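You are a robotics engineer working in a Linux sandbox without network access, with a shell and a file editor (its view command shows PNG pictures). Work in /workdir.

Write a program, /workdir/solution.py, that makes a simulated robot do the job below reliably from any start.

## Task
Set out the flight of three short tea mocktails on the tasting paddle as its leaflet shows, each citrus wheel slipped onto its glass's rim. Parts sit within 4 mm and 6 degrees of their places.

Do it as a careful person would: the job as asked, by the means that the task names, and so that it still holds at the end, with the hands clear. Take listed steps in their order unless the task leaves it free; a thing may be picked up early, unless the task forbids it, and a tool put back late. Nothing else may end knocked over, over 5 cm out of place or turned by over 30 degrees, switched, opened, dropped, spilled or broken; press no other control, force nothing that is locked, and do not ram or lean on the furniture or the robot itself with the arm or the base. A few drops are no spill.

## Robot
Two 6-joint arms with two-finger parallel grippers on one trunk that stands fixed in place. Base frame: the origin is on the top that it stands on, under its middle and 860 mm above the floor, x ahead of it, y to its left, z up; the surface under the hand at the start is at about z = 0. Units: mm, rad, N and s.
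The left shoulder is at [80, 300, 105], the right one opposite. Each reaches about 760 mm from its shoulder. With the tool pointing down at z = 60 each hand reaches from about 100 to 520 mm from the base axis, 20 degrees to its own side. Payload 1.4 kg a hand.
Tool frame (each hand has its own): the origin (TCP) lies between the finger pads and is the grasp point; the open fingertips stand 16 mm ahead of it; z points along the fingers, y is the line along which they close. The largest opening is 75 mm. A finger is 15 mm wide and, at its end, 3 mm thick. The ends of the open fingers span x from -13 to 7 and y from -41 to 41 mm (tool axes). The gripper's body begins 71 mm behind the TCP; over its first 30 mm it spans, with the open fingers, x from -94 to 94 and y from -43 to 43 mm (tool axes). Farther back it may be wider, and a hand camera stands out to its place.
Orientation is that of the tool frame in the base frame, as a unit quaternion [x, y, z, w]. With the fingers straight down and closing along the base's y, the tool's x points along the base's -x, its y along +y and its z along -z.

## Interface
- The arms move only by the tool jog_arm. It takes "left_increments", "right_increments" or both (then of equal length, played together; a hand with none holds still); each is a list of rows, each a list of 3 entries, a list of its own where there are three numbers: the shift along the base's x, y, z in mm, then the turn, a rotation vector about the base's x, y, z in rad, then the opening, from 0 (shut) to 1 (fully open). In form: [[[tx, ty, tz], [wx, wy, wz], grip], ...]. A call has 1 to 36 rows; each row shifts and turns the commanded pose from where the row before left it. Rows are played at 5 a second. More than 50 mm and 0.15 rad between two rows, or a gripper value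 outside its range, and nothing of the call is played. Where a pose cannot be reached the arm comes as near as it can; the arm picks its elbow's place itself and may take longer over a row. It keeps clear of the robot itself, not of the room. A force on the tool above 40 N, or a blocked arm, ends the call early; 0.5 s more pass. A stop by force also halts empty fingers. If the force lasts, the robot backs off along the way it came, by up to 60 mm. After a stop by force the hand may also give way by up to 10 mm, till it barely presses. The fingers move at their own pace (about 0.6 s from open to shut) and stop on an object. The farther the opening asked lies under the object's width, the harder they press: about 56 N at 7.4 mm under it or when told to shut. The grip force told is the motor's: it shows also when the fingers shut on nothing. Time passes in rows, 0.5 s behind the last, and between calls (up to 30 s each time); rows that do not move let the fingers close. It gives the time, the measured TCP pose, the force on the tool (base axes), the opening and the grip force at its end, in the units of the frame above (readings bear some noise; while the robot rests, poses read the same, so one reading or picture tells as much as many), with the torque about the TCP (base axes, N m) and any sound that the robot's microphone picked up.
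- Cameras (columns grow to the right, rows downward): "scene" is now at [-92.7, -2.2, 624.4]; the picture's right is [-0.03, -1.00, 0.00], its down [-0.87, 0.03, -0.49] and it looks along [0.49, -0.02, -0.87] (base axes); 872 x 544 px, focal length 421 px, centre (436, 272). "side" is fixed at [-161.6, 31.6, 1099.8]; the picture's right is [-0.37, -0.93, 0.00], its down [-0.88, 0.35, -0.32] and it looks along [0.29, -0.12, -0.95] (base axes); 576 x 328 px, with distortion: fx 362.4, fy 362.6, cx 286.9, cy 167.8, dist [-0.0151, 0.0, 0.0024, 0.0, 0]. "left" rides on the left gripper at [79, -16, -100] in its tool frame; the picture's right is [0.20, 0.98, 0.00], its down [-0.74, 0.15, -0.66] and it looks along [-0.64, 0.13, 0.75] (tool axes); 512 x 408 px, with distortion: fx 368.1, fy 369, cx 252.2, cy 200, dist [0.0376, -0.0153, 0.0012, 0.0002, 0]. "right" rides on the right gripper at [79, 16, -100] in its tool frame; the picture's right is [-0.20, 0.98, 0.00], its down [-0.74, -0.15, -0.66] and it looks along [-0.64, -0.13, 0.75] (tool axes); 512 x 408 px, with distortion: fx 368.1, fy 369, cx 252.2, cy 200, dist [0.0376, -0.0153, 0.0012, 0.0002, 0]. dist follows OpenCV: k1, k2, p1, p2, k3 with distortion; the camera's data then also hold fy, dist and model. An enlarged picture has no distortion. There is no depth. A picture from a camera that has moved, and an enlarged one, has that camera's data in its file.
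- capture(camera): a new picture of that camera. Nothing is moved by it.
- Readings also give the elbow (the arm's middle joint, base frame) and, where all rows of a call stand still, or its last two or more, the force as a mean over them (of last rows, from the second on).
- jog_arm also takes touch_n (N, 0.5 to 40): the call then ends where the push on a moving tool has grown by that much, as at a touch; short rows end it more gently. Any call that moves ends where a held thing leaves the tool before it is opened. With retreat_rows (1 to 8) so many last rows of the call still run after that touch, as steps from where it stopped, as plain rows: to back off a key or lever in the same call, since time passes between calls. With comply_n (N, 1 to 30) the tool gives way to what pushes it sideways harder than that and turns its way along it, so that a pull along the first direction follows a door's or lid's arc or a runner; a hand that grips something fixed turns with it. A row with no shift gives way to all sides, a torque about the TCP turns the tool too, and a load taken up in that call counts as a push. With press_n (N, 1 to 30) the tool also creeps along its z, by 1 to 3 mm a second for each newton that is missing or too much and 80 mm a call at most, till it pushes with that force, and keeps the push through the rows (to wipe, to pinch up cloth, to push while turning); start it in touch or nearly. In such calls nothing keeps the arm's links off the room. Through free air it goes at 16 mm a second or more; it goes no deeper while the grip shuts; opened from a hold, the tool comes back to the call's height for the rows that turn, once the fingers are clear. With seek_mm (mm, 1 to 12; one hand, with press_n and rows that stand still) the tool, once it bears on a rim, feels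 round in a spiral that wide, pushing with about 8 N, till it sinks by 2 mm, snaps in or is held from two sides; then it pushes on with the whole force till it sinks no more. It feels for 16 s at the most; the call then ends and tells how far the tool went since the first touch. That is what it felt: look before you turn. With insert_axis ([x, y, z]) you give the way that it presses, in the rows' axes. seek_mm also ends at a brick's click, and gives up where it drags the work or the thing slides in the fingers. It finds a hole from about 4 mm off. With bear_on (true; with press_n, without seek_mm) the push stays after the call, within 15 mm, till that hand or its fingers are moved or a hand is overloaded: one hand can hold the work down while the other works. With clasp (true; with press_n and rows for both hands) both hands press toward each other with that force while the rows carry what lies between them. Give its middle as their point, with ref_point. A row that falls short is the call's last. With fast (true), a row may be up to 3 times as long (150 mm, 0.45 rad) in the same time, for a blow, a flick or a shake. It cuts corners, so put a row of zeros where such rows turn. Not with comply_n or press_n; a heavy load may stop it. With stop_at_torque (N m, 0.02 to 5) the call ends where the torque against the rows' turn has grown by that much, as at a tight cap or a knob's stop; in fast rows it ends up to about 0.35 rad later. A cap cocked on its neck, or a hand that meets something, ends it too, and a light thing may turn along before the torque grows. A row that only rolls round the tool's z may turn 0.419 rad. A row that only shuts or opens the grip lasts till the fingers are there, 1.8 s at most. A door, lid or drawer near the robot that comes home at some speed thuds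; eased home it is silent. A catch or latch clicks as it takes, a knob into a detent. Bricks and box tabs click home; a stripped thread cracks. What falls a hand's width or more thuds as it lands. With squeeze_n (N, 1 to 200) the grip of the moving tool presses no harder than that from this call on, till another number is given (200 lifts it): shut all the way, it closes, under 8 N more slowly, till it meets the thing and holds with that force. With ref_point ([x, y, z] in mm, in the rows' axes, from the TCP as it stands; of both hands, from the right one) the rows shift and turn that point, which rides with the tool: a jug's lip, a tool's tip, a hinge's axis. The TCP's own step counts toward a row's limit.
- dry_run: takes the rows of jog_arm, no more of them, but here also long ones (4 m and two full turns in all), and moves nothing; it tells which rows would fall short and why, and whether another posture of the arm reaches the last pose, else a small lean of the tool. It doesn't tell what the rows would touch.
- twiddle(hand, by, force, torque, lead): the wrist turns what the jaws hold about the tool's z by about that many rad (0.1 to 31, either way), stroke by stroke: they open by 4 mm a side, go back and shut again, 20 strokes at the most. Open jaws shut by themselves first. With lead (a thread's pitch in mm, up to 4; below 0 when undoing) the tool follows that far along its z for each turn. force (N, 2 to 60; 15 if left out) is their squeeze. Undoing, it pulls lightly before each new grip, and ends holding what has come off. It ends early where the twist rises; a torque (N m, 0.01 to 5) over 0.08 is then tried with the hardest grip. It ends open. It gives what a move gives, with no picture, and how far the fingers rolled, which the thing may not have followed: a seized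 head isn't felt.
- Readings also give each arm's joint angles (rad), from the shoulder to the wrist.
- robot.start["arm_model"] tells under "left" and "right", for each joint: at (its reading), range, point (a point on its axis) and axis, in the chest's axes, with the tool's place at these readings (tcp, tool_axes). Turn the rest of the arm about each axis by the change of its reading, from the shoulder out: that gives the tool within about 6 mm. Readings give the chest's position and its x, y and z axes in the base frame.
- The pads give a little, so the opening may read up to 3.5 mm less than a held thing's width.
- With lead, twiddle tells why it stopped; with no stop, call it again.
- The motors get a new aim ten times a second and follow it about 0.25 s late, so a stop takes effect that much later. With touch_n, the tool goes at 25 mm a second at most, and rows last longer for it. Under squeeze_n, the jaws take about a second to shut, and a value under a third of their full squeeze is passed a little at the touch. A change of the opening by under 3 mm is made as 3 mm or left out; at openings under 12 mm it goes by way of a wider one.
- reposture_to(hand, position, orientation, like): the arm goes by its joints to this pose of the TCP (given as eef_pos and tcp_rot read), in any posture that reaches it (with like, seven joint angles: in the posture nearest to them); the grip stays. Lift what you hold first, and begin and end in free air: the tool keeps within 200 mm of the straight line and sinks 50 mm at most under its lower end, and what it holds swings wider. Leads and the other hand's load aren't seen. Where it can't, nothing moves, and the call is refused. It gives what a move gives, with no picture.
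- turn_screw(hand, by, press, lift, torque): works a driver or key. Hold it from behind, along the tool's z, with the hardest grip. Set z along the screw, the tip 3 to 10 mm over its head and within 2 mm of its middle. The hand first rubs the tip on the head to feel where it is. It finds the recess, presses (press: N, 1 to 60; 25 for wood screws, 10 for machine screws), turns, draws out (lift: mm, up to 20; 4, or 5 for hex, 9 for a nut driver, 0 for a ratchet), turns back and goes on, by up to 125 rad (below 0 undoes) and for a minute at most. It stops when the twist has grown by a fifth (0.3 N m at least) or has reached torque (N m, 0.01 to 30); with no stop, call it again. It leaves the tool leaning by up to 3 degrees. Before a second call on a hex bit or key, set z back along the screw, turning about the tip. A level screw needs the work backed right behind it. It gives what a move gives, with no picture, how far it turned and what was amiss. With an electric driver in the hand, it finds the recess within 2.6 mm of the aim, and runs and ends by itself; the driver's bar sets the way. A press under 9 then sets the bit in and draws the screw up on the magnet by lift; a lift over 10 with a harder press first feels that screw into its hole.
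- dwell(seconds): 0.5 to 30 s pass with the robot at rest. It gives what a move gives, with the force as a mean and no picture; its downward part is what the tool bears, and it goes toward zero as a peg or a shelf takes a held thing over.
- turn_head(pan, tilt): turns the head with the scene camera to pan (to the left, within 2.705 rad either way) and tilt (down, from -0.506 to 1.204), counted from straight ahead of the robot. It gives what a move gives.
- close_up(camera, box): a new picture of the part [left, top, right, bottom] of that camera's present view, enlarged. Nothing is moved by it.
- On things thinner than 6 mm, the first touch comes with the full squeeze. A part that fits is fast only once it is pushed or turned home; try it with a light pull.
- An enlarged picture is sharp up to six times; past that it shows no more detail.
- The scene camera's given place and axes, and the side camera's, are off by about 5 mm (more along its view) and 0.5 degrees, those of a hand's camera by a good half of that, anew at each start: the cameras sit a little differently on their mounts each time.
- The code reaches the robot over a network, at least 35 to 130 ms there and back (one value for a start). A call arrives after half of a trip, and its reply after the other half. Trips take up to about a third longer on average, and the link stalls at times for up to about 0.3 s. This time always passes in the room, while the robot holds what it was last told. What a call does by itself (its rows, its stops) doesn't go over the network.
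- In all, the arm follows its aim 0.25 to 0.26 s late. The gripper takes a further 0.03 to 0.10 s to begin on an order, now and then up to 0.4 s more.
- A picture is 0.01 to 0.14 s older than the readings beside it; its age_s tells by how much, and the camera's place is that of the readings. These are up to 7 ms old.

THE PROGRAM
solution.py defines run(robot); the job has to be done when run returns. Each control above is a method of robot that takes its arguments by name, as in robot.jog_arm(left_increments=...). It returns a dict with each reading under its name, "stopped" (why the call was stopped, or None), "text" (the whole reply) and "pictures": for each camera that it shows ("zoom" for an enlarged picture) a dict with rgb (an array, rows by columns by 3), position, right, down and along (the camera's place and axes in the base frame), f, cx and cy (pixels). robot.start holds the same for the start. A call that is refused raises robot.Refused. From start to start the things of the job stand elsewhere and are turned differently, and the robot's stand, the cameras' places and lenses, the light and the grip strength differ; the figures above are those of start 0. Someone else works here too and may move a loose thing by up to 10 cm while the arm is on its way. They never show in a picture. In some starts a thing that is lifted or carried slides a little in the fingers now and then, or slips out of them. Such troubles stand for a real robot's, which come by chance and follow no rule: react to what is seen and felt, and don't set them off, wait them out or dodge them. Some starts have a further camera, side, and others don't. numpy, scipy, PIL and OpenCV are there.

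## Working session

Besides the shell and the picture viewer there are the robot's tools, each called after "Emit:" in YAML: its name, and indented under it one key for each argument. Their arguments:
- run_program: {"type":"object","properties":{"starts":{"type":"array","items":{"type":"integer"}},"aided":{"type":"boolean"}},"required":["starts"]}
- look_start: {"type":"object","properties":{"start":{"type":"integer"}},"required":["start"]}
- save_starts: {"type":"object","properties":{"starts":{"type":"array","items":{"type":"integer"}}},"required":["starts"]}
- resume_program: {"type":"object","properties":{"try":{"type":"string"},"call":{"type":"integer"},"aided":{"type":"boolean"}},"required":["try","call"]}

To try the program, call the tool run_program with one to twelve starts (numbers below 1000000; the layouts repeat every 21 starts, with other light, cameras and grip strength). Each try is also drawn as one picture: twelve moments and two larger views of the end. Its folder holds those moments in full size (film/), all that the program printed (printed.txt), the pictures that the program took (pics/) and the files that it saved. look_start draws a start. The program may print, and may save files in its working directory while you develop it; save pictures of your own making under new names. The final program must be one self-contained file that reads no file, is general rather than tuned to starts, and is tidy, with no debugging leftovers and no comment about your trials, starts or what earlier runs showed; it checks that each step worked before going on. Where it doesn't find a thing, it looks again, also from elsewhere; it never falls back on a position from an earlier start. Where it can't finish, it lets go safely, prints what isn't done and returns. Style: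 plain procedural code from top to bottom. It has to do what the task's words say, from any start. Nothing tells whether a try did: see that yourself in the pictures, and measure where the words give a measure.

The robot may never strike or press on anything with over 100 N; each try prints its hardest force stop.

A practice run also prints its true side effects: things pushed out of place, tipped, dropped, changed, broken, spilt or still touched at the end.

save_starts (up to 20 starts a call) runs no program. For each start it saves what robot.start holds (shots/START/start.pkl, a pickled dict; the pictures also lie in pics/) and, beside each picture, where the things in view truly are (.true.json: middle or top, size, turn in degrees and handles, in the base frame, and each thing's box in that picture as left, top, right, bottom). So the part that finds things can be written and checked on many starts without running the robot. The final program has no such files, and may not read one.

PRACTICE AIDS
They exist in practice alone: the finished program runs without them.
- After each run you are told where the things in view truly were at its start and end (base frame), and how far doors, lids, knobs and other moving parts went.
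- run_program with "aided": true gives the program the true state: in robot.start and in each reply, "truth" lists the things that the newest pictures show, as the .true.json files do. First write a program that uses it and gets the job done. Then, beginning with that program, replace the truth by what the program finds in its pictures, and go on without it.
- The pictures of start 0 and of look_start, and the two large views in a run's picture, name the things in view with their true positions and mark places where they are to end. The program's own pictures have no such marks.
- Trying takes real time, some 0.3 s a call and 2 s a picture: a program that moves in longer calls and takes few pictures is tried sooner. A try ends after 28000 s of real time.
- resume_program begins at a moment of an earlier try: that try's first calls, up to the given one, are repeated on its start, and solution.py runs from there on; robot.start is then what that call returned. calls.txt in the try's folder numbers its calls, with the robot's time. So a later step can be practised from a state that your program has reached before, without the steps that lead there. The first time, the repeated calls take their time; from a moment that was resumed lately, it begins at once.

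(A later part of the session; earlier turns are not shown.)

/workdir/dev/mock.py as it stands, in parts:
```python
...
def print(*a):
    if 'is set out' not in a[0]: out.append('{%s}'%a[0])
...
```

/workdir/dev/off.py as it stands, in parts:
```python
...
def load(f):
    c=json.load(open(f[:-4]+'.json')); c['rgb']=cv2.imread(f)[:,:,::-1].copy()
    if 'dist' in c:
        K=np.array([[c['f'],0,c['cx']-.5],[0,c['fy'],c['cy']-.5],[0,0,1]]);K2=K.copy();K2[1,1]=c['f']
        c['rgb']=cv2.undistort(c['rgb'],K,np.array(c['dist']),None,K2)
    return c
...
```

```bash
cd /workdir; cat dev/p2_shapes.py; cat dev/p4_see.py
```

```text
# ---------------------------------------------------------------- solids

def solid(corners):
    """A convex body: its bounding planes, points spread over its skin, and a sphere around it."""
    corners = np.array(corners, float)
    hull, middle = ConvexHull(corners), (corners.min(0) + corners.max(0)) / 2
    radius = norm(corners - middle, axis=1).max()
    spacing, points = max(4.0, radius / 6), []
    for a, b, c in corners[hull.simplices]:
        count = int(max(norm(a - b), norm(b - c), norm(c - a)) / spacing) + 1
        i, j = np.array([(i, j) for i in range(count + 1) for j in range(count + 1 - i)]).T / count
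        points.append(a + np.outer(i, b - a) + np.outer(j, c - a))
    points = np.vstack(points)
    skin = np.vstack([corners, corners.mean(0), points[np.unique(np.round(points / spacing), axis=0, return_index=True)[1]]])
    return Record(planes=np.unique(hull.equations.round(4), axis=0), skin=skin, middle=middle, radius=radius)


def box(xs, ys, zs):
    return solid([(x, y, z) for x in xs for y in ys for z in zs])


def ring(radius, z, count):
    angles = (np.arange(count) + 0.5) * 2 * np.pi / count
    return np.c_[radius * np.cos(angles), radius * np.sin(angles), np.full(count, float(z))]


def drum(profile, pose=np.eye(4)):
    return solid(carried(pose, np.vstack([ring(radius, z, 16) for radius, z in profile])))


def staves(low, high, wall, count=12):
    """A hollow cone between two rings, each given by its outer radius and its height."""
    rings = np.array([ring(radius - inward, z, count) for radius, z in (low, high) for inward in (-0.5, wall - 0.5)])
    return [solid(np.vstack([rings[:, k - 1], rings[:, k]])) for k in range(count)]


# ---------------------------------------------------------------- outlines
# An outline is an array of rows: a point on an edge and the edge's direction, in the part's
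# own frame. What is seen depends on the eye, which is given in the same frame.

def line(start, end, spacing=4.0):
    start, end = np.array(start, float), np.array(end, float)
    count = max(1, round(norm(end - start) / spacing))
    points = start + np.outer((np.arange(count) + 0.5) / count, end - start)
    return np.c_[points, np.tile(unit(end - start), (count, 1))]


def circle(radius, z, count=32, centre=(0, 0)):
    points = ring(radius, z, count)
    return np.c_[points + [*centre, 0], unit(np.cross(UP, points))]


def near_arc(radius, z, eye, count=32):
    edge = circle(radius, z, count)
    return edge[((eye - edge[:, :3])[:, :2] * edge[:, :2]).sum(1) > 0]


def flanks(profile, eye, spacing=4.0):
    """The two side contours of a body of revolution, whose profile has rows of radius and height."""
    radii, heights = np.transpose(profile)
    z, rows = np.arange(heights[0], heights[-1], 0.2), []
    radius = np.interp(z, heights, radii)
    slope = np.gradient(radius, z)
    cosine = (radius + slope * (eye[2] - z)) / np.hypot(eye[0], eye[1])
    for side in (-1, 1):
        angle = np.arctan2(eye[1], eye[0]) + side * np.arccos(np.clip(cosine, -1, 1))
        points = np.c_[radius * np.cos(angle), radius * np.sin(angle), z]
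        along = unit(np.cross(np.c_[np.cos(angle), np.sin(angle), -slope], eye - points))
        run = np.cumsum(abs((np.gradient(points, axis=0) * along).sum(1)) * (abs(cosine) < 1))
        rows.append(np.c_[points, along][np.diff(np.round(run / spacing), prepend=0) > 0])
    return np.vstack(rows)


def seen_in_hollow(edge, eye, within_mouth):
    """The rows of an edge below the paddle's top that are seen through the hollow's mouth."""
    points = edge[:, :3]
    share = (PADDLE_TOP - points[:, 2]) / (eye[2] - points[:, 2])
    return edge[within_mouth(points + share[:, None] * (eye - points))]


# The paddle's frame: x toward the handle, y toward the flasks' wells, z up from the table.
PADDLE_TOP = 18.0
CHAMFER = 1.5
COLUMNS = (-100.0, 0.0, 100.0)
FLASK_WELL = Record(y=48.7, radius=19.6, floor=8.0)
GLASS_WELL = Record(y=-17.7, radius=20.6, floor=12.0)
SLOT = Record(y=-63.9, half_length=28.8, half_width=1.3, floor=8.0)


def paddle_outline(eye):
    top, low = PADDLE_TOP, PADDLE_TOP - CHAMFER
    corners = [(-155, -78, top), (155, -78, top), (155, 78, top), (-155, 78, top)]
    rows = [line(corners[k - 1], corners[k], 10) for k in range(4)]
    for x in COLUMNS:
        for well in (FLASK_WELL, GLASS_WELL):
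            centre, mouth = (x, well.y), well.radius + CHAMFER
            rows.append(circle(mouth, top, 24, centre))
            rows.append(seen_in_hollow(circle(well.radius, low, 24, centre), eye,
                                       lambda at: norm(at[:, :2] - centre, axis=1) < mouth - 1.2))
        for rim, z in ((CHAMFER, top), (0, low)):
            a, b = SLOT.half_length + rim, SLOT.half_width + rim
            corners = np.array([(-a, -b, z), (a, -b, z), (a, b, z), (-a, b, z)]) + (x, SLOT.y, 0)
            edge = np.vstack([line(corners[k - 1], corners[k], 7) for k in range(4)])
            half = np.array([SLOT.half_length, SLOT.half_width]) + CHAMFER + (0.1 if rim else -1.0)
            rows.append(seen_in_hollow(edge, eye, lambda at: (abs(at[:, :2] - (x, SLOT.y)) < half).all(1)))
    return np.vstack(rows)


def flask_outline(eye):
    cork = [circle(8.7, 97, 20), flanks([(7.9, 88), (8.7, 97)], eye, 2.5), near_arc(7.6, 85.7, eye, 20)]
    body = [near_arc(19, 0, eye), flanks([(19.1, 0), (19.1, 52), (8.8, 70), (8.8, 83)], eye, 3.5)]
    tea = [near_arc(17, 3.5, eye, 20), flanks([(17.5, 44), (17.5, 52)], eye, 3), circle(13.5, 57, 24)]
    return np.vstack(cork + body + tea + [near_arc(19.2, 44, eye), near_arc(19, 20.4, eye)])


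GLASS_WALL = CubicSpline((10, 16, 26, 37, 48, 58, 72, 89), (19.8, 25.5, 28.5, 27.0, 24.3, 23.0, 24.7, 28.5), bc_type="natural")
GLASS_PROFILE = [(GLASS_WALL(z), z) for z in np.arange(10, 89, 0.5)]


def glass_outline(eye):
    return np.vstack([circle(28.8, 90, 40), circle(27.0, 90, 40), flanks(GLASS_PROFILE, eye, 3.0),
                      circle(18.8, 9.9, 40), near_arc(19.8, 0.3, eye)])


def ball_outline(eye):
    distance = norm(eye)
    across = unit(np.cross(eye, [1, 0.1, 0]))
    axes = np.array([across, np.cross(eye / distance, across), eye / distance])
    edge = circle(15 * np.sqrt(1 - (15 / distance) ** 2), 15 ** 2 / distance, 40)
    return np.c_[edge[:, :3] @ axes, edge[:, 3:] @ axes]


def wheel_outline(eye):
    """The wheel's faces look along y, and its slit opens downward."""
    face, open_view = 2.5 * np.sign(eye[1]), abs(unit(eye)[1]) > 0.25
    near, far, *pith = [circle(radius, y, 40)[:, [0, 2, 1, 3, 5, 4]]
                        for radius, y in ((21, face), (21, -face), (19, face), (16.8, face))]
    far = far[((eye - far[:, :3]) * far[:, :3])[:, [0, 2]].sum(1) > 0]
    rind = flanks([(21, -2.5), (21, 2.5)], eye[[0, 2, 1]], 1.7)[:, [0, 2, 1, 3, 5, 4]]
    rims = np.vstack([near, far, rind] + pith * int(open_view))
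    slit = [line((2.4 * side, face, 3), (2.4 * side, face, -16), 2) for side in (-1, 1)]
    spokes = [line(*[(r * np.sin(a), face, r * np.cos(a)) for r in (7, 16)]) for a in np.arange(-144, 145, 36) * DEG]
    return np.vstack([rims[(rims[:, 2] > 0) | (abs(rims[:, 0]) > 4.5)]] + (slit + spokes) * int(open_view))


def card_outline(eye):
    """The card's printed face looks along -y; its origin is the middle of its lower edge."""
    face, end = np.sign(eye[1]), 28 * np.sign(eye[0])
    corners = [(-28, face, 0), (28, face, 0), (28, face, 40), (-28, face, 40)]
    rows = [line(corners[k - 1], corners[k], 3) for k in range(4)] + [line((-28, -face, 40), (28, -face, 40), 3)]
    return np.vstack(rows + [line((end, -face, 0), (end, -face, 40), 3)] * int(abs(eye[0]) > 28))


def tray_outline(eye):
    corners = [(-87, -26, 14), (87, -26, 14), (87, 26, 14), (-87, 26, 14)]
    return np.vstack([line(corners[k - 1], corners[k], 6) for k in range(4)])


def fingers_outline(eye):
    """The contours of the fully open fingertips, from the hand's own camera."""
    near = [(10.2, 49, -30), (9.9, 43.5, -16.8), (9.1, 39.5, 9.7), (5.8, 37.5, 14.9), (-3.8, 37.5, 15), (-16.2, 37.5, 0.5)]
    far = [(7.8, -49, -25.6), (8.6, -43.5, -15.4), (7.5, -39.5, 13), (6.1, -37.5, 14.3), (-4.6, -37.5, 14.1), (-19.8, -37.5, -3.3)]
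    contours = np.array([near, far]) * (1, np.sign(eye[1]), 1)
    return np.vstack([line(start, end, 1.5) for contour in contours for start, end in zip(contour, contour[1:])])


# A finger's cross sections, from its tip back: z, least and most x, inner and outer y.
FINGER = np.array([(15.5, -5, 6.5, 0, 2.2), (-15, -33, 7.5, 0, 6.5), (-34, -58, 7.5, 1.5, 16), (-64, -94, 7.5, 3, 27)])


def finger_solid(first, side):
    return solid([(x, side * y, z) for z, x0, x1, y0, y1 in FINGER[first:first + 2] for x in (x0, x1) for y in (y0, y1)])


FINGER_SOLIDS = {side: [finger_solid(first, side) for first in range(3)] for side in (-1, 1)}
HAND_SOLIDS = [box((-94, 7), (-45, 45), (-98, -64)), drum([(32, -190), (32, -98)], frame((-44.3, 0, 0)))]
CAMERA_SOLIDS = {hand: [box((70, 104), sorted((-SIDE[hand], -35 * SIDE[hand])), (-126, -92)),
                        box((-15, 75), sorted((5 * SIDE[hand], -22 * SIDE[hand])), (-120, -105))] for hand in SIDE}

# For each kind of thing: its outline and how far that may be off; the least likeness for a find and
# the least share of the outline on edges for a fit; the height of its origin where it waits; the
# turns under which it looks different; points that show its colour; its solids and those of its stand.
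SHAPES = {
    "paddle": Record(outline=paddle_outline, slack=0.15, least_score=0.5, least_support=0.18, height=0.0,
                     turns=np.arange(0, 360, 5) * DEG, patch=None,
                     solids=[box((-155, 155), (-78, 78), (0, 18)), box((155, 215), (-18, 18), (0, 18))], stand=[]),
    "tray": Record(outline=tray_outline, slack=0.8, least_score=0.65, least_support=0.25, height=0.0,
                   turns=np.arange(0, 180, 6) * DEG,
                   patch=np.array([(x, y, 14) for x in (-75, -25, 25, 75) for y in (-20, 20)]),
                   solids=[box((-87, 87), (-26, 26), (0, 14))], stand=[]),
    "flask": Record(outline=flask_outline, slack=0.25, least_score=0.36, least_support=0.25, height=0.0,
                    turns=[0.0], patch=np.vstack([ring(11, z, 6) for z in (16, 28, 40)]),
                    solids=[drum([(19, 0), (19, 52), (9, 70)]), drum([(9.5, 70), (9.5, 97)])], stand=[]),
    "glass": Record(outline=glass_outline, slack=0.5, least_score=0.55, least_support=0.25, height=0.0,
                    turns=[0.0], patch=None,
                    solids=[drum([(20, 0), (28.5, 20), (28.5, 32), (22.7, 58)]), *staves((22.7, 58), (29, 90), 2.2)],
                    stand=[]),
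    "ball": Record(outline=ball_outline, slack=0.2, least_score=0.6, least_support=0.3, height=15.0,
                   turns=[0.0], patch=np.vstack([ring(9, 0, 8), ring(4, 5, 4)]),
                   solids=[drum([(6, -14), (13, -8), (15, 0), (13, 8), (6, 14)])], stand=[]),
    "wheel": Record(outline=wheel_outline, slack=0.2, least_score=0.38, least_support=0.25, height=27.5,
                    turns=np.arange(0, 180, 10) * DEG,
                    patch=np.array([(20 * np.sin(a), 0, 20 * np.cos(a)) for a in np.linspace(-1.2, 1.2, 9)]),
                    solids=[drum([(21, -2.5), (21, 2.5)], frame(turn=(90 * DEG, 0, 0)))],
                    stand=[box((-1.5, 1.5), (-29, 29), (-27.5, 2)), box((-28, 28), (-29, 29), (-27.5, -23.5))]),
    "card": Record(outline=card_outline, slack=0.2, least_score=0.48, least_support=0.22, height=6.0,
                   turns=np.arange(-180, 0, 10) * DEG,
                   patch=np.array([(x, 0, z) for x in (-24, -12, 0, 12, 24) for z in (17, 38)]),
                   solids=[box((-28, 28), (-1, 1), (0, 40))], stand=[box((-40, 40), (-16, 16), (-6, 11))]),
}
# The things on the table, the most telling ones first, each with its colour.
THINGS = [("paddle", None), ("tray", "black"), ("flask", "red"), ("flask", "yellow"), ("flask", "green"),
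          *[("glass", None)] * 3, ("card", "red"), ("card", "yellow"), ("card", "green"),
          ("wheel", "lemon"), ("wheel", "lime"), ("wheel", "orange"), *[("ball", "white")] * 3]


# ---------------------------------------------------------------- pictures

def project(lens, points):
    """Pixel places of points in a camera's frame; the first pixel's middle is (0.5, 0.5)."""
    return lens.centre + lens.f * points[..., :2] / np.maximum(points[..., 2:], 1.0)


def prepared(camera, shot):
    """A picture with its map of edges: their strength by direction, as cosine and sine of twice the angle."""
    shade = np.log(cv2.GaussianBlur(shot["rgb"].astype(np.float32), (0, 0), 0.9) + 12)
    dx, dy = cv2.Scharr(shade, -1, 1, 0) / 32, cv2.Scharr(shade, -1, 0, 1) / 32
    tensor = cv2.GaussianBlur(np.dstack([(dx * dx - dy * dy).sum(2), 2 * (dx * dy).sum(2)]), (0, 0), 0.7)
    energy = norm(tensor, axis=2, keepdims=True)
    grain = max(6 * float(np.percentile(energy, 35)), 1e-4)
    return Record(camera=camera, rgb=shot["rgb"], shade=shade, f=shot["f"], centre=np.array([shot["cx"], shot["cy"]]),
                  size=np.array(shade.shape[1::-1]), tensor=tensor / grain, edges={0: tensor / (energy + grain)})


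def edge_map(picture, blur):
    """The map of edges, spread out by about so many pixels."""
    level = max(0, round(np.log2(max(blur, 0.1)) + 0.5))
    if level not in picture.edges:
        sigma = 2 ** (level - 0.5)
        picture.edges[level] = cv2.GaussianBlur(picture.edges[0], (0, 0), sigma) * np.float32(np.hypot(1, sigma / 2.5))
    return picture.edges[level]


def sample(image, pixels):
    return cv2.remap(image, (pixels - 0.5).astype(np.float32), None, cv2.INTER_LINEAR)


def take_picture(world, camera, points=None):
    """An enlarged picture that just holds these points, or the camera's whole view."""
    lens = world.cameras[camera]
    middle, half = lens.size / 2, lens.size / 2
    if points is not None:
        pixels = np.clip(project(lens, carried(inv(camera_pose(world, camera)), points)), 0, lens.size)
        share = np.clip((np.ptp(pixels, axis=0) / lens.size).max() * 1.1, 1 / 5.5, 1)
        half = lens.size * share / 2
        middle = np.clip((pixels.min(0) + pixels.max(0)) / 2, half, lens.size - half)
    reply = world.robot.close_up(camera=camera, box=[int(v) for v in np.r_[middle - half, middle + half]])
    return prepared(camera, reply["pictures"]["zoom"])


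# ---------------------------------------------------------------- fitting outlines

def drawn(picture, edge, relative):
    """An outline in a picture: pixels, normals, and how each pixel moves along its normal with the pose."""
    points = carried(relative, edge[:, :3])
    pixels = project(picture, points)
    along = unit(project(picture, points + 0.1 * edge[:, 3:] @ relative[:3, :3].T) - pixels)
    normals = np.c_[along[:, 1], -along[:, 0]]
    depth = np.maximum(points[:, 2:], 1.0)
    push = (picture.f / depth * np.c_[normals, -(normals * points[:, :2]).sum(1, keepdims=True) / depth]) @ relative[:3, :3]
    return pixels, normals, np.c_[push, np.cross(edge[:, :3], push)]


def doubled(normals):
    return np.c_[normals[:, 0] ** 2 - normals[:, 1] ** 2, 2 * normals[:, 0] * normals[:, 1]].astype(np.float32)


def moved_pixels(picture, points, relative, guesses):
    """Pixels of the points for each of many small changes of the pose."""
    moves = np.stack([np.tile(axis, (len(points), 1)) for axis in np.eye(3)] + [np.cross(axis, points) for axis in np.eye(3)])
    moves = (moves @ relative[:3, :3].T).reshape(6, -1).astype(np.float32)
    moved = (guesses.astype(np.float32) @ moves).reshape(len(guesses), -1, 3) + carried(relative, points).astype(np.float32)
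    return project(picture, moved)


def edge_scores(picture, edge, relative, guesses, blur):
    found = sample(edge_map(picture, blur), moved_pixels(picture, edge[:, :3], relative, guesses))
    return found.reshape(len(guesses), -1) @ doubled(drawn(picture, edge, relative)[1]).ravel() / len(edge)


def search_near(world, picture, edge, relative, cov):
    """The change of pose, within its uncertainty, under which the outline lies best on edges."""
    edge = edge[::len(edge) // 200 + 1]
    slopes = drawn(picture, edge, relative)[2]
    stiffness = slopes.T @ slopes / len(edge)
    reach = np.sqrt(np.trace(stiffness @ cov))
    precision = inv(cov)
    guesses = world.random.multivariate_normal(np.zeros(6), 1.5 * cov, 4000, method="cholesky")
    while True:
        reach /= 2
        scores = edge_scores(picture, edge, relative, guesses, reach / 2)
        scores -= 0.004 * ((guesses @ precision) * guesses).sum(1)
        best = guesses[np.argsort(-scores)[:40]]
        if reach < 0.7:
            return best[0]
        jitter = inv(4 * precision + stiffness * 3 / reach ** 2)
        guesses = np.vstack([best, np.repeat(best, 40, 0)
                             + world.random.multivariate_normal(np.zeros(6), jitter, 1600, method="cholesky")])


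def nearest_edges(picture, pixels, normals, reach):
    """For each pixel, the distance along its normal to the best edge nearby, and that edge's strength."""
    steps = np.linspace(-2 * reach, 2 * reach, 25)
    tensor = sample(picture.tensor, pixels[:, None] + steps[:, None] * normals[:, None])
    profile = np.sqrt(np.maximum((tensor * doubled(normals)[:, None]).sum(2), 0))
    peaks = (profile[:, 1:-1] >= profile[:, :-2]) & (profile[:, 1:-1] > profile[:, 2:])
    strength = peaks * profile[:, 1:-1] ** 2 / (profile[:, 1:-1] ** 2 + 2)
    chosen = (strength * np.exp(-0.5 * (steps[1:-1] / reach) ** 2)).argmax(1)
    before, at, after = [profile[np.arange(len(pixels)), chosen + k] for k in range(3)]
    between = np.clip(0.5 * (before - after) / (before - 2 * at + after - 1e-6), -0.5, 0.5)
    return steps[chosen + 1] + between * (steps[1] - steps[0]), strength[np.arange(len(pixels)), chosen]


def fit_outline(world, picture, outline_for, slack, relative, cov):
    """Fits an outline, starting from its pose in the camera's frame and that pose's uncertainty.

    Gives the change of pose, the evidence for the Kalman step, and the share of the outline that
    lies on edges; or None where too little of it is in view.
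    """
    cov = cov + np.diag(spread(0.05, 0.01) ** 2)
    edge = outline_for(relative)
    if len(edge) < 12:
        return None
    change = search_near(world, picture, edge, relative, cov)
    edge = outline_for(relative @ nudge(change))
    if len(edge) < 12:
        return None
    noise = np.hypot(0.7, slack * picture.f / carried(relative, edge[:, :3])[:, 2].mean())
    for reach in noise * np.array([2.0, 1.6, 1.3, 1.2]):
        pixels, normals, slopes = drawn(picture, edge, relative @ nudge(change))
        offsets, strength = nearest_edges(picture, pixels, normals, reach)
        offsets = offsets + slopes @ change
        for _ in range(3):
            weights = strength / (1 + ((offsets - slopes @ change) / noise) ** 2) ** 2
            scaled = weights / noise ** 2 / np.hypot(1, weights.sum() / 25)
            information, pull = slopes.T @ (slopes * scaled[:, None]), slopes.T @ (scaled * offsets)
            change = np.linalg.solve(information + inv(cov), pull)
    return Record(change=change, information=information, pull=pull, support=weights.mean(), count=len(edge), edge=edge)


def covers(world, camera, thing):
    """The bodies that may hide a thing from a camera."""
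    bodies = [body for hand in SIDE for body in robot_bodies(world, hand, hand != camera)]
    for other in known_things(world):
        if other is not thing and (other.kind, thing.kind) != ("glass", "ball"):
            pose = pose_of(world, other.name) @ frame(-3 * UP * (other.kind == "paddle"))
            bodies += [(pose, body) for body in other.shape.solids[:2 - (other.kind == "glass")]]
    return bodies


def visible_outline(world, picture, thing):
    """A function that gives the part of a thing's outline that is in view and not covered."""
    camera = camera_pose(world, picture.camera)
    bodies = covers(world, picture.camera, thing) + [(pose_of(world, thing.name), body) for body in thing.stand]

    def outline_for(relative):
        edge = thing.shape.outline(inv(relative)[:3, 3])
        points = carried(relative, edge[:, :3])
        pixels = project(picture, points)
        seen = (points[:, 2] > 20) & (pixels > 4).all(1) & (pixels < picture.size - 4).all(1)
        return edge[seen & ~hidden(carried(camera, points), camera[:3, 3], bodies)]
    return outline_for


def as_seen(world, camera, name):
    """The pose of a hand or a thing in a camera's frame, and how that changes with the estimate."""
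    return sensitivity(world, lambda x: inv(camera_pose(world, camera, x)) @ pose_of(world, name, x))


def allow_slip(world, thing, shift=(1.2, 0.3, 1.2), turn=(0.6, 2.5, 0.8)):
    """Allows for a held thing having slid by about so much, along and about the tool's axes."""
    loosen(world, thing.name, spread(shift, turn if thing.kind != "ball" else 0), grip_on(world, thing))


def observe(world, picture, thing):
    """Fits a thing to a picture and, where the fit is good, takes it into the estimate.

    Gives the share of its outline that lies on edges; not a number where too little is in view to tell.
    """
    relative, slopes = as_seen(world, picture.camera, thing.name)
    fit = fit_outline(world, picture, visible_outline(world, picture, thing), thing.shape.slack,
                      relative, slopes @ world.cov @ slopes.T)
    if fit and fit.support >= thing.shape.least_support:
        update(world, slopes, fit.information, fit.pull)
    elif not fit or fit.count < 0.4 * len(thing.shape.outline(inv(relative)[:3, 3])):
        return np.nan
    return fit.support


def observe_fingers(world, picture):
    """Finds how a hand's camera sits on its mount, from the open fingers in its picture."""
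    relative, slopes = as_seen(world, picture.camera, picture.camera)
    fit = fit_outline(world, picture, lambda pose: fingers_outline(inv(pose)[:3, 3]), 0.15,
                      relative, slopes @ world.cov @ slopes.T)
    if fit.support < 0.45:
        return False
    update(world, slopes, fit.information, fit.pull)
    return True


def verdict(world, pictures, thing):
    """True where any picture shows a thing in its place, else False where any should, else None.

    A thing in the fingers or on its place is also sought farther around, which counts where it fits clearly better.
    """
    x, cov = world.x.copy(), world.cov.copy()
    supports = np.array([observe(world, picture, thing) for picture in pictures])
    for order in (1, -1)[:len(pictures)] if thing.parent else ():
        kept, world.x, world.cov = (world.x, world.cov), x.copy(), cov.copy()
        if thing.parent in SIDE:
            allow_slip(world, thing, (5, 0.5, 5), (1.5, 9, 2))
        else:
            loosen(world, thing.name, spread((3.5, 3.5, 2), (5, 5, 5 * (len(thing.shape.turns) > 1))))
        again = np.array([observe(world, picture, thing) for picture in pictures[::order]])[::order]
        if np.nansum(again) > np.nansum(supports) + 0.1 + 0.05 * len(pictures):
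            supports = again
        else:
            world.x, world.cov = kept
    return None if np.isnan(supports).all() else bool(np.nanmax(supports) >= thing.shape.least_support)


def look(world, cameras, things, margin):
    """Takes pictures around the last of some things, and gives the verdict on each."""
    pictures = [take_picture(world, camera, extent(world, things[-1], margin)) for camera in cameras]
    return [verdict(world, pictures, thing) for thing in things]


def extent(world, thing, margin):
    """Points that span a thing and a margin around it."""
    points = carried(pose_of(world, thing.name), np.vstack([body.skin for body in thing.shape.solids]))
    low, high = points.min(0) - (margin, margin, 0), points.max(0) + (margin, margin, margin / 3)
    return np.array([(x, y, z) for x in (low[0], high[0]) for y in (low[1], high[1]) for z in (low[2], high[2])])
```

```bash
cd /workdir; cat tmp/w1.py tmp/w2.py dev/judge.py dev/build.sh dev/dbg.py
```

```text
import sys,glob,pickle,re,numpy as np
for d in sorted(glob.glob('/workdir/runs/%s*'%sys.argv[1]),key=lambda d:int(d.split('start')[1])):
    L=pickle.load(open(d+'/log.pkl','rb'));T=[r['truth'] for n,k,r in L if len(r.get('truth',[]))>12]
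    p=[t for t in T[-1] if 'paddle' in t['name']][0];an=np.radians(p['yaw']);R=np.array([[np.cos(an),-np.sin(an),0],[np.sin(an),np.cos(an),0],[0,0,1]])
    f=lambda c:(np.array(c)-p['centre'])@R+(30,0,9);out=[]
    for l in open(d+'/log.txt'):
        m=re.match(r'\[(\d+)\]\s+release (\w+ wheel)',l)
        if m:
            i=int(m[1]);s=''
            for j in (i,i+1,i+14):
                t=[t for t in L[min(j,len(L)-1)][2].get('truth',[]) if t['name']==m[2]]
                if t: t=t[0];c=f(t['centre']);s+=' %.0f,%.0f/%d%+d'%((c[0]+50)%100-50,c[1]+17.7,t['tilt'],(t['yaw']-p['yaw']+90)%180-90)
            out.append(s)
    print(d.split('start')[1],' |'.join(out))
import sys,glob,pickle,re,numpy as np
np.set_printoptions(precision=2,suppress=True,linewidth=200)
rows=[]
for d in sum([sorted(glob.glob('/workdir/runs/%s*'%a)) for a in sys.argv[1:]],[]):
    L=pickle.load(open(d+'/log.pkl','rb'));T=[r['truth'] for n,k,r in L if len(r.get('truth',[]))>12]
    P=[t for t in T[-1] if 'paddle' in t['name']][0]
    F=np.array([t['centre'][:2] for t in T[-1] if 'flask' in t['name'] or 'glass' in t['name'] or 'card' in t['name']])
    an=np.radians(P['yaw']);R=np.array([[np.cos(an),-np.sin(an),0],[np.sin(an),np.cos(an),0],[0,0,1]])
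    for l in open(d+'/log.txt'):
        m=re.match(r'\[(\d+)\]\s+release (\w+ wheel) \[(.*?)\]',l)
        if m:
            i=int(m[1]);e=np.array(m[3].split(),float)
            try:
                w0,w1=[[t for t in L[j][2]['truth'] if t['name']==m[2]][0] for j in (i,i+10)]
                g=min([t for t in T[-1] if 'glass' in t['name']],key=lambda t:np.linalg.norm(np.subtract(t['centre'],w1['centre'])))
            except IndexError: continue
            y=lambda t:(t['yaw']-P['yaw']+90)%180-90
            a,b=[np.subtract(w['centre'],g['centre'])@R for w in (w0,w1)]
            rows.append((int(d.split('/')[-1][:3]),*a,*b,y(w0),y(w1),g['yaw']-P['yaw'],e[0],e[1],e[2],w0['tilt']))
A=np.array(rows);np.save('/workdir/tmp/w2.npy',A)
for r in np.unique(A[:,0]):
    B=A[A[:,0]==r];print(int(r),len(B),'mean',B[:,1:].mean(0),'\n   sd',B[:,1:].std(0))
X=np.c_[np.ones(len(A)),A[:,5],A[:,7]];c=np.linalg.lstsq(X,A[:,8],rcond=None)[0];res=A[:,8]-X@c;print('yaw ~ 1,y,yaw0',c,res.std())
for N in (8,10,12,14,16,18,20,24,28,32,36,40,48):
    ph=np.radians(A[:,9]-np.degrees(A[:,5]/27)*0)*N;Y=np.c_[X,np.sin(ph),np.cos(ph)];k=np.linalg.lstsq(Y,A[:,8],rcond=None)[0];print(N,k,'%.2f'%(A[:,8]-Y@k).std())
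"judge.py run: true deviations at the end (aided runs), and the program's own messages"
import sys,glob,pickle,re,numpy as np
for d in sorted(glob.glob('/workdir/runs/%s*'%sys.argv[1]),key=lambda d:int(d.split('start')[1])):
    L=pickle.load(open(d+'/log.pkl','rb'));T=[r['truth'] for n,k,r in L if len(r.get('truth',[]))>12]
    out=[]
    if T:
        T=T[-1];p=[t for t in T if 'paddle' in t['name']][0];a=np.radians(p['yaw']);R=np.array([[np.cos(a),-np.sin(a),0],[np.sin(a),np.cos(a),0],[0,0,1]])
        for kind,(x,y,z) in dict(flask=(0,48.7,56.5),glass=(0,-17.7,57),ball=(0,-17.7,39),wheel=(27,-17.7,98.4),card=(0,-63.9,28)).items():
            o={}
            for t in T:
                if t['name'].endswith(kind):
                    c=(np.array(t['centre'])-p['centre'])@R+(30,0,9)-(x,y,z);col=int(round(c[0]/100));e=np.linalg.norm(c-(100*col,0,0));yaw=(t['yaw']-p['yaw']+90)%180-90
                    o[col+len(o)*.01]='%.0f'%e+('' if kind=='ball' else '/%d'%t['tilt'])+('%+d'%yaw if kind=='wheel' else '')
            out.append(kind[0]+' '+' '.join(o[k] for k in sorted(o)))
    print(d.split('start')[1],' | '.join(out))
    for l in open(d+'/log.txt'):
        if re.search(r'Trying|does not sit|longer|Not |slipped|cannot|Traceback|SOUND',l): print('     ',l.strip()[:130])
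#!/bin/bash
# build.sh [extra python line]: dev build of solution.py
cd /workdir; cat dev/p[0-9]_*.py dev/dbg.py > solution.py; echo "$1" >> solution.py; cat dev/logw.py >> solution.py; python3 -m py_compile solution.py && echo built

# ---- dev hooks
np.set_printoptions(suppress=True,linewidth=220,precision=1)
_MID={'paddle':(30,0,9),'flask':(0,0,48.5),'glass':(0,0,45),'card':(0,0,20)};TIME_LIMIT=2600
_FITS=[];_last=[None];_O={n:globals()[n] for n in 'fit_outline observe glide travel shut take_picture take set_down sits_right find open_to jog survey calibrate'.split()}
def _truth(world,thing,T):
    c=carried(pose_of(world,thing.name),_MID.get(thing.kind,(0,0,0)))
    T=[t for t in T or [] if t['name'].split()[-1]==thing.kind and (thing.kind not in('flask','wheel','card') or t['name'].startswith(thing.colour))]
    if not T: return ''
    t=min(T,key=lambda t:norm(c-t['centre']));return 'err %s tilt %s/%.1f'%(c-t['centre'],t['tilt'],lean_of(pose_of(world,thing.name))/DEG)
def fit_outline(*a):
    _last[0]=_O['fit_outline'](*a);return _last[0]
def take_picture(*a):
    p=_O['take_picture'](*a);p.call=len(_LG.L)-1;p.truth=_LG.L[-1][2].get('truth');return p
_V=Record(n=0,x=None,sup=[]);_O['verdict']=verdict
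def observe(world,picture,thing):
    r0=inv(camera_pose(world,picture.camera))@pose_of(world,thing.name);sup=_O['observe'](world,picture,thing);f=_last[0];ok=None if np.isnan(sup) else bool(sup>=thing.shape.least_support)
    _V.sup.append(sup)
    if len(_V.sup)<=_V.n:
        _V.x=world.x.copy()
        if f is not None:
            _FITS.append((picture.call,thing.name,ok,project(picture,carried(r0@nudge(f.change),f.edge[:,:3])).astype('f4')))
            print('   ',picture.camera[0],thing.name,{True:'',False:'NO',None:'NO?'}[ok],'%.2f/%d'%(f.support,f.count),f.change/spread(1,1),_truth(world,thing,picture.truth))
    return sup
def verdict(world,pictures,thing):
    _V.n=len(pictures);_V.sup=[];r=_O['verdict'](world,pictures,thing)
    if not np.array_equal(world.x,_V.x): print('    WIDE',thing.name,r,' '.join('%.2f'%v for v in _V.sup),(world.x-_V.x)[world.blocks[thing.name]]/spread(1,1),_truth(world,thing,pictures[-1].truth))
    return r
def glide(world,*a,**k):
    n=len(_LG.L);r=_O['glide'](world,*a,**k);print('  glide %.1f %.1f in %d'%(*r,len(_LG.L)-n));return r
def travel(world,hand,goal):
    _O['travel'](world,hand,goal);print('  travel',hand,pose_of(world,hand)[:3,3],'miss',pose_of(world,hand)[:3,3]-tool_at(arm_model(world,hand),goal)[:3,3])
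def shut(world,hand,squeeze):
    _O['shut'](world,hand,squeeze);print('  shut',world.arms[hand].width,_LG.L[-1][2][hand+'_grasp_force'])
def open_to(world,hand,width):
    for t in held_by(world,hand):
        if getattr(t,'aim',None): print('  release',t.name,six_of(inv(target_of(world,t.aim))@pose_of(world,t.name))/spread(1,1),'grip',carried(grip_on(world,t),FINGERTIP))
    _O['open_to'](world,hand,width)
def take(world,thing,plan):
    print('==',thing.name,thing.column,plan.hand,round(plan.cost,1),'tilt',round(np.arccos(-(plan.turn @ plan.grip)[2, 2]) / DEG),'t',_LG.L[-1][2].get('t'));_O['take'](world,thing,plan)
def set_down(world,thing,place):
    thing.aim=place;_O['set_down'](world,thing,place)
def sits_right(world,thing,place,*a):
    r=_O["sits_right"](world,thing,place,*a);off=inv(pose_of(world,place.on)@place.pose)@pose_of(world,thing.name)
    if off[0,0]<0: off=off@HALF_TURNS[1]
    print('  sits',thing.name,r,six_of(off)/spread(1,1));return r
def find(world,pictures,thing):
    _O['find'](world,pictures,thing);print('  find',thing.name,'LOST' if thing.lost else pose_of(world,thing.name)[:2,3])
def survey(world):
    print('  survey',[t.name for t in lost_things(world)][:4]);return _O['survey'](world)
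def jog(world,*a,**k):
    _O['jog'](world,*a,**k);r=_LG.L[-1][2]
    if r.get('t',0)>TIME_LIMIT: raise RuntimeError('dev time limit')
    for key in r:
        if 'sound' in key or 'heard' in key: print('  SOUND',key,r[key])
# event log for offline replay of the estimator
_EV=[];_DEPTH=[0]
def _event(name,pack):
    f=globals()[name]
    def g(world,*a,**k):
        if not _DEPTH[0]: _EV.append((name,len(_LG.L)-1,pack(world,*a,**k)))
        _DEPTH[0]+=1
        try: return f(world,*a,**k)
        finally: _DEPTH[0]-=1
    globals()[name]=g
_gone=lambda w:[t.name for t in lost_things(w)]
_event('note_readings',lambda w,r:None)
_event('put',lambda w,t,par,pose,dev:(t.name,t.kind,bool(t.stand),par,pose.copy(),np.array(dev)))
_event('loosen',lambda w,n,dev,about=np.eye(4):(n,np.array(dev),about.copy()))
_event('update',lambda w,*a:a)
_event('observe',lambda w,p,t:(p.camera,p.call,t.name,w.cameras['scene'].mount,_gone(w)))
_event('verdict',lambda w,ps,t:([(p.camera,p.call) for p in ps],None,t.name,w.cameras['scene'].mount,_gone(w)))
_event('observe_fingers',lambda w,p:(p.camera,p.call))
```

```bash
cd /workdir; export OMP_NUM_THREADS=1 OPENBLAS_NUM_THREADS=1; python3 tmp/w1.py 026; python3 tmp/w2.py 022 023 026 | head -12; python3 - <<'E'
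import numpy as np
np.set_printoptions(precision=1,suppress=True,linewidth=200)
A=np.load('/workdir/tmp/w2.npy');B=A[A[:,0]==26]
print('  before(x,y,z)  after(x,y,z) yaw0 yaw1 gyaw est(x,y,z) tilt0');print(B[:,1:])
E
grep -h -E "release .* wheel|sits .* wheel" runs/026_start3[456]/log.txt | cut -c1-150
```

```text
23  29,-2/12-1 27,-2/13-3 27,-2/13-3 | 28,-1/14-1 27,-1/13-3 27,-1/13-3 | 28,-2/15-1 27,-2/14-5 27,-2/14-5
33  28,-1/15-1 26,-1/14-1 26,-1/14-1 | 27,-0/14-1 26,-0/13+2 26,-0/13+2 | 28,-2/15+0 27,-2/14+1 27,-2/14+1
34  30,-4/15+0 28,-4/13-1 28,-4/13-1 | 30,-1/14+0 27,-1/14-7 27,-1/14-7 | 28,-0/15+0 27,-0/13-3 27,-0/13-3
35  29,-0/15-1 28,-0/14-1 28,-0/14-1 | 30,-1/13+0 28,-1/14-1 28,-1/14-1 | 29,-2/13+0 28,-2/13-3 28,-2/13-3
36  31,2/13+0 27,2/12+2 27,2/12+2 | 30,-2/15+0 28,-3/14+1 28,-3/14+1 | 28,-1/13+0 27,-1/13-2 27,-1/13-2
38  29,-2/15-1 28,-2/13-5 28,-2/13-5 | 29,-0/15+0 27,-0/13-2 27,-0/13-2 | 29,0/15+0 26,0/13+2 26,0/13+2
39  32,-0/20+0 28,-0/13+5 28,-0/13+5 | 28,-2/14+0 27,-3/13-2 27,-3/13-2 | 29,-0/15+1 28,-1/12+0 28,-1/12+0
40  29,-2/14+0 27,-2/14-2 27,-2/14-2 | 29,3/15-2 27,2/13+6 27,2/13+6 | 28,-3/14+0 26,-2/13-5 26,-2/13-5
22 31 mean [29.09 -0.06 49.35 27.57 -0.02 41.03  0.19  0.13 85.35 -0.08  0.02  0.18 13.03] 
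   sd [ 0.98  1.12  3.46  0.57  1.1   0.18  0.69  2.08 85.48  0.34  0.29  0.45  1.62]
23 37 mean [28.9  -0.19 51.76 27.62 -0.14 41.    0.22 -0.24 80.19 -0.55 -0.14  0.04 14.32] 
   sd [  0.83   0.86   1.17   0.57   0.93   0.     0.81   1.91 101.54   0.65   0.59   1.09   1.73]
26 24 mean [29.39 -0.46 53.5  27.59 -0.49 41.   -0.33 -1.12 76.21 -0.38  0.31  0.05 14.5 ] 
   sd [ 1.01  1.44  0.87  0.47  1.36  0.    0.62  3.06 87.12  0.52  0.62  0.6   1.44]
yaw ~ 1,y,yaw0 [-0.28  0.6   0.66] 2.203732313080977
8 [-0.29  0.58  0.67 -0.26  0.15] 2.19
10 [-0.33  0.56  0.64  0.36  0.25] 2.18
12 [-0.34  0.57  0.69  0.32  0.23] 2.19
14 [-0.28  0.53  0.72 -0.6   0.11] 2.16
16 [-0.12  0.79  0.6  -1.84 -0.38] 1.71
  before(x,y,z)  after(x,y,z) yaw0 yaw1 gyaw est(x,y,z) tilt0
[[ 28.9  -2.   55.   26.9  -1.9  41.   -1.   -3.  107.   -0.4  -0.1   0.5  12. ]
 [ 29.   -1.   53.   28.   -1.   41.   -1.   -3.   30.   -0.6   0.    0.2  14. ]
 [ 29.   -1.   54.   28.   -1.   41.   -1.   -5.    4.   -0.8  -0.4   0.8  15. ]
 [ 29.   -1.   53.   27.   -0.9  41.   -1.   -1.  -48.   -0.5   0.4  -0.   15. ]
 [ 29.   -0.   53.   28.    0.   41.   -1.    2.   35.   -0.6   1.4  -0.2  14. ]
 [ 28.   -1.   53.   27.   -0.9  41.    0.    1.   39.   -1.2  -0.8   0.   15. ]
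 [ 30.1  -1.4  54.   28.1  -1.5  41.    0.   -1.  235.   -0.3   1.2  -0.2  15. ]
 [ 30.1  -0.4  53.   27.1  -0.6  41.    0.   -7.  138.    0.6  -0.   -0.3  14. ]
 [ 28.    0.5  53.   27.    0.4  41.    0.   -3.   29.   -0.7  -0.1  -0.4  15. ]
 [ 28.1   1.4  53.   27.1   1.3  41.   -1.   -1.   95.   -0.8  -0.3  -0.3  15. ]
 [ 29.3   0.6  53.   27.3   0.3  41.    0.   -1.   49.    0.2  -0.1   0.6  13. ]
 [ 28.4  -0.6  53.   27.3   0.3  41.    0.   -3.  -63.   -0.   -0.2   0.9  13. ]
 [ 31.2   2.4  55.   27.2   2.6  41.    0.    2.  149.    0.    0.6  -0.3  13. ]
 [ 30.   -1.6  54.   27.9  -2.5  41.    0.    1.  -77.   -0.3   0.1  -0.7  15. ]
 [ 29.   -1.5  55.   28.   -1.5  41.    0.   -2.  164.   -1.1   0.6   0.3  13. ]
 [ 28.9  -2.   54.   27.9  -2.   41.   -1.   -5.  158.   -0.8   0.3  -0.8  15. ]
 [ 30.   -0.   52.   28.    0.   41.    0.   -2.  190.    0.1   0.8  -0.3  15. ]
 [ 31.   -0.1  53.   28.    0.   41.    0.    2.  176.    0.5   0.3   1.1  15. ]
 [ 32.    1.2  52.   28.    1.   41.    0.    5.   37.    0.7   0.3  -0.6  20. ]
 [ 29.2  -2.   54.   28.2  -2.   41.    0.   -2.  120.   -1.1   0.6  -0.9  14. ]
 [ 28.1  -1.   54.   27.1  -1.1  41.    1.    0.   57.   -0.7   0.5   0.   15. ]
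 [ 30.   -2.5  53.   28.   -2.5  41.    0.   -2.  197.   -0.2  -0.   -0.4  14. ]
 [ 29.9   3.5  53.   28.    2.5  41.   -2.    6.  -62.   -0.5   2.2   1.3  15. ]
 [ 29.   -1.5  55.   27.   -0.5  41.    0.   -5.   70.   -0.6   0.1   0.8  14. ]]
[770]   release orange wheel [-0.3  1.2 -0.2 -0.9  0.6  0.6] grip [ -1.1  -5.9 -13.7]
[782]   sits orange wheel True [ 0.5 -1.  -0.2 -0.1  1.5 -0.5]
[847]   release lemon wheel [ 0.6 -0.  -0.3 -0.5  0.7 -0.2] grip [ -0.4  -4.6 -12.7]
[859]   sits lemon wheel True [ 0.6 -0.4 -0.9  1.   1.  -5.6]
[921]   release lime wheel [-0.7 -0.1 -0.4 -0.5  0.6  0.2] grip [ -0.2  -1.7 -14.5]
[933]   sits lime wheel True [ 0.6 -0.5 -0.2  0.6  3.4 -2.9]
[1216]   sits orange wheel True [ 0.6 -1.  -0.5 -0.1  1.8 -0.7]
[1217]   sits lemon wheel True [ 0.8 -1.8 -1.2  1.6  2.3 -4.4]
[1218]   sits lime wheel True [ 0.6 -0.6 -0.1  0.7  3.4 -3. ]
[724]   release lime wheel [ -0.8  -0.3  -0.3   0.7   0.7 179.5] grip [ -3.1  -1.7 -13.4]
[734]   sits lime wheel True [ 0.8  0.5 -0.2  1.3  3.3 -0.8]
[796]   release lemon wheel [   0.2   -0.1    0.6   -3.     0.6 -179.9] grip [ -0.5  -0.8 -13.8]
[807]   sits lemon wheel True [0.9 0.2 0.1 0.2 0.6 0.4]
[869]   release orange wheel [  -0.    -0.2    0.9   -3.2   -3.2 -179.3] grip [  0.4   1.  -16.6]
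[880]   sits orange wheel True [ 1.1  0.2  0.2  0.1  1.2 -1. ]
[1289]   sits lime wheel True [ 0.8  0.4 -0.4  1.4  3.3 -0.9]
[1290]   sits lemon wheel True [0.9 0.1 0.1 0.2 0.7 0.4]
[1291]   sits orange wheel True [ 1.  -0.3 -0.1  0.6  1.9 -1.7]
[738]   release orange wheel [  0.    0.6  -0.3   2.8   0.7 179.8] grip [ -0.5  -6.5 -11.8]
[750]   sits orange wheel True [ 0.2  2.6  0.7 -0.4  1.   1.9]
[809]   release lemon wheel [-0.3  0.1 -0.7 -0.   0.6  0. ] grip [ -0.3  -3.2 -11.4]
[823]   sits lemon wheel True [ 0.5 -1.5 -0.4 -0.2  2.9  0.8]
[884]   release lime wheel [-1.1  0.6  0.3 -0.3  1.  -0.4] grip [  0.2  -3.8 -13.7]
[896]   sits lime wheel True [ 0.6 -0.7 -0.6  0.6  2.2 -1.8]
[1168]   sits orange wheel True [ 0.3  2.2 -0.7 -0.2  3.4  2. ]
[1169]   sits lemon wheel True [ 0.5 -1.5 -0.6 -0.2  3.4  0.9]
[1170]   sits lime wheel True [ 0.7 -0.6 -0.7  0.8  2.3 -1.8]
```

```bash
cd /workdir; cat dev/p5_move.py | sed -n 1,110p
```

```text
# ---------------------------------------------------------------- moving

FULL_OPENING = 75.0
PARK_SWING = 125 * DEG
ARMS_APART = 9.0


def shun(world, hand, why):
    """Notes that something went wrong in an arm's present posture, and gives the trouble to raise."""
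    world.shunned.append((hand, world.arms[hand].joints))
    return Trouble(why)


def jog(world, hand, steps, rests=0, **options):
    """Plays steps of six numbers, then rests for some rows."""
    steps, grip = list(steps) + [np.zeros(6)] * rests, world.arms[hand].grip
    for first in range(0, len(steps), 36):
        rows = [[step[:3].tolist(), step[3:].tolist(), grip] for step in steps[first:first + 36]]
        reply = world.robot.jog_arm(**{hand + "_increments": rows}, **options)
        note_readings(world, reply)
        hindrance = reply["stopped"] or next((key for key in reply if "out of reach" in key), None)
        if hindrance:
            raise shun(world, hand, f"the {hand} arm was stopped: {hindrance}")


def open_to(world, hand, width):
    world.arms[hand].grip = width / FULL_OPENING
    jog(world, hand, [], 3)


def shut(world, hand, squeeze):
    world.arms[hand].grip = 0.0
    jog(world, hand, [], 6, squeeze_n=squeeze)


def steps_between(poses):
    return np.array([np.r_[b[:3, 3] - a[:3, 3], turn_of(b @ inv(a))] for a, b in zip(poses, poses[1:])])


def joints_for(model, tool):
    """The joint readings at which the tool truly has this pose."""
    return inverse(model.foot, tool) - model.errors


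def tool_at(model, joints):
    return forward(model.foot, joints + model.errors)


def follow(world, hand, path, pace):
    """Moves through these joint readings, at about pace mm a row."""
    path = [world.arms[hand].joints] + path
    aims = path[:1]
    for start, end in zip(path, path[1:]):
        steps = steps_between([forward(FEET[hand], joints) for joints in np.linspace(start, end, 9)])
        count = int(8 * max(norm(steps[:, :3], axis=1).max(), 250 * norm(steps[:, 3:], axis=1).max()) / pace) + 1
        aims += list(np.linspace(start, end, count + 1)[1:])
    jog(world, hand, steps_between([forward(FEET[hand], aim) for aim in aims]), 1)


def glide(world, hand, goal, point, way, stride, tolerance=None, turning=False, give=18.0):
    """Moves a point that rides with the tool along a way, to where it is with the tool at goal.

    The joints jump where they turn back but run true while they keep going, so the move is made
    in short strides that each take out a share of the drift. It ends early where it is blocked.
    Gives how far the point still is from its place, along the way and aside of it.
    """
    target, asked, first = carried(goal, point), 0.0, None
    for _ in range(40):
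        tool = pose_of(world, hand)
        at = carried(tool, point)
        ahead = (target - at) @ way
        aside = target - at - ahead * way
        first = ahead if first is None else first
        if ahead < 0.8 and (tolerance is None or norm(aside) < tolerance) or asked - (first - ahead) > give:
            break
        advance = np.clip(ahead, 0, stride / (1 + norm(aside) / 3))
        turn = turn_of(goal @ inv(tool))
        turn = 0.4 * turn * (turning and norm(turn) > 0.8 * DEG) / max(1, norm(turn) / 0.1)
        moved = frame(at + advance * way + 0.6 * aside / max(1, norm(aside) / 8), turn) @ frame(-at) @ tool
        step = steps_between([joints_pose(world, hand, pose) for pose in (tool, moved)])
        jog(world, hand, step)
        asked += advance
    return ahead, norm(aside)


def joints_pose(world, hand, tool):
    """The pose that the robot reads where the tool truly has this one."""
    joints = joints_for(arm_model(world, hand), tool)
    if np.isnan(joints).any():
        raise Trouble(f"the {hand} arm is too short")
    return forward(FEET[hand], joints)


# ---------------------------------------------------------------- keeping clear

def packed(bodies):
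    return Record(planes=[(body.planes @ inv(pose)).T for pose, body in bodies],
                  middles=np.array([carried(pose, body.middle) for pose, body in bodies]),
                  radii=np.array([body.radius for _, body in bodies]))


def surroundings(world, hand, without=None):
    """An arm's model, with all that it has to keep clear of while the other arm is parked."""
    things = [thing for thing in known_things(world)
              if thing is not without and thing.parent not in SIDE and not (thing.kind == "ball" and thing.parent)]
    other_arm = arm_bodies(FEET[OTHER[hand]], parked(OTHER[hand]))
    bodies = thing_bodies(world, things) + world.fixtures + other_arm
    if without is not None:
        bodies += [(pose_of(world, without.name), body) for body in without.stand]
    model = arm_model(world, hand)
```

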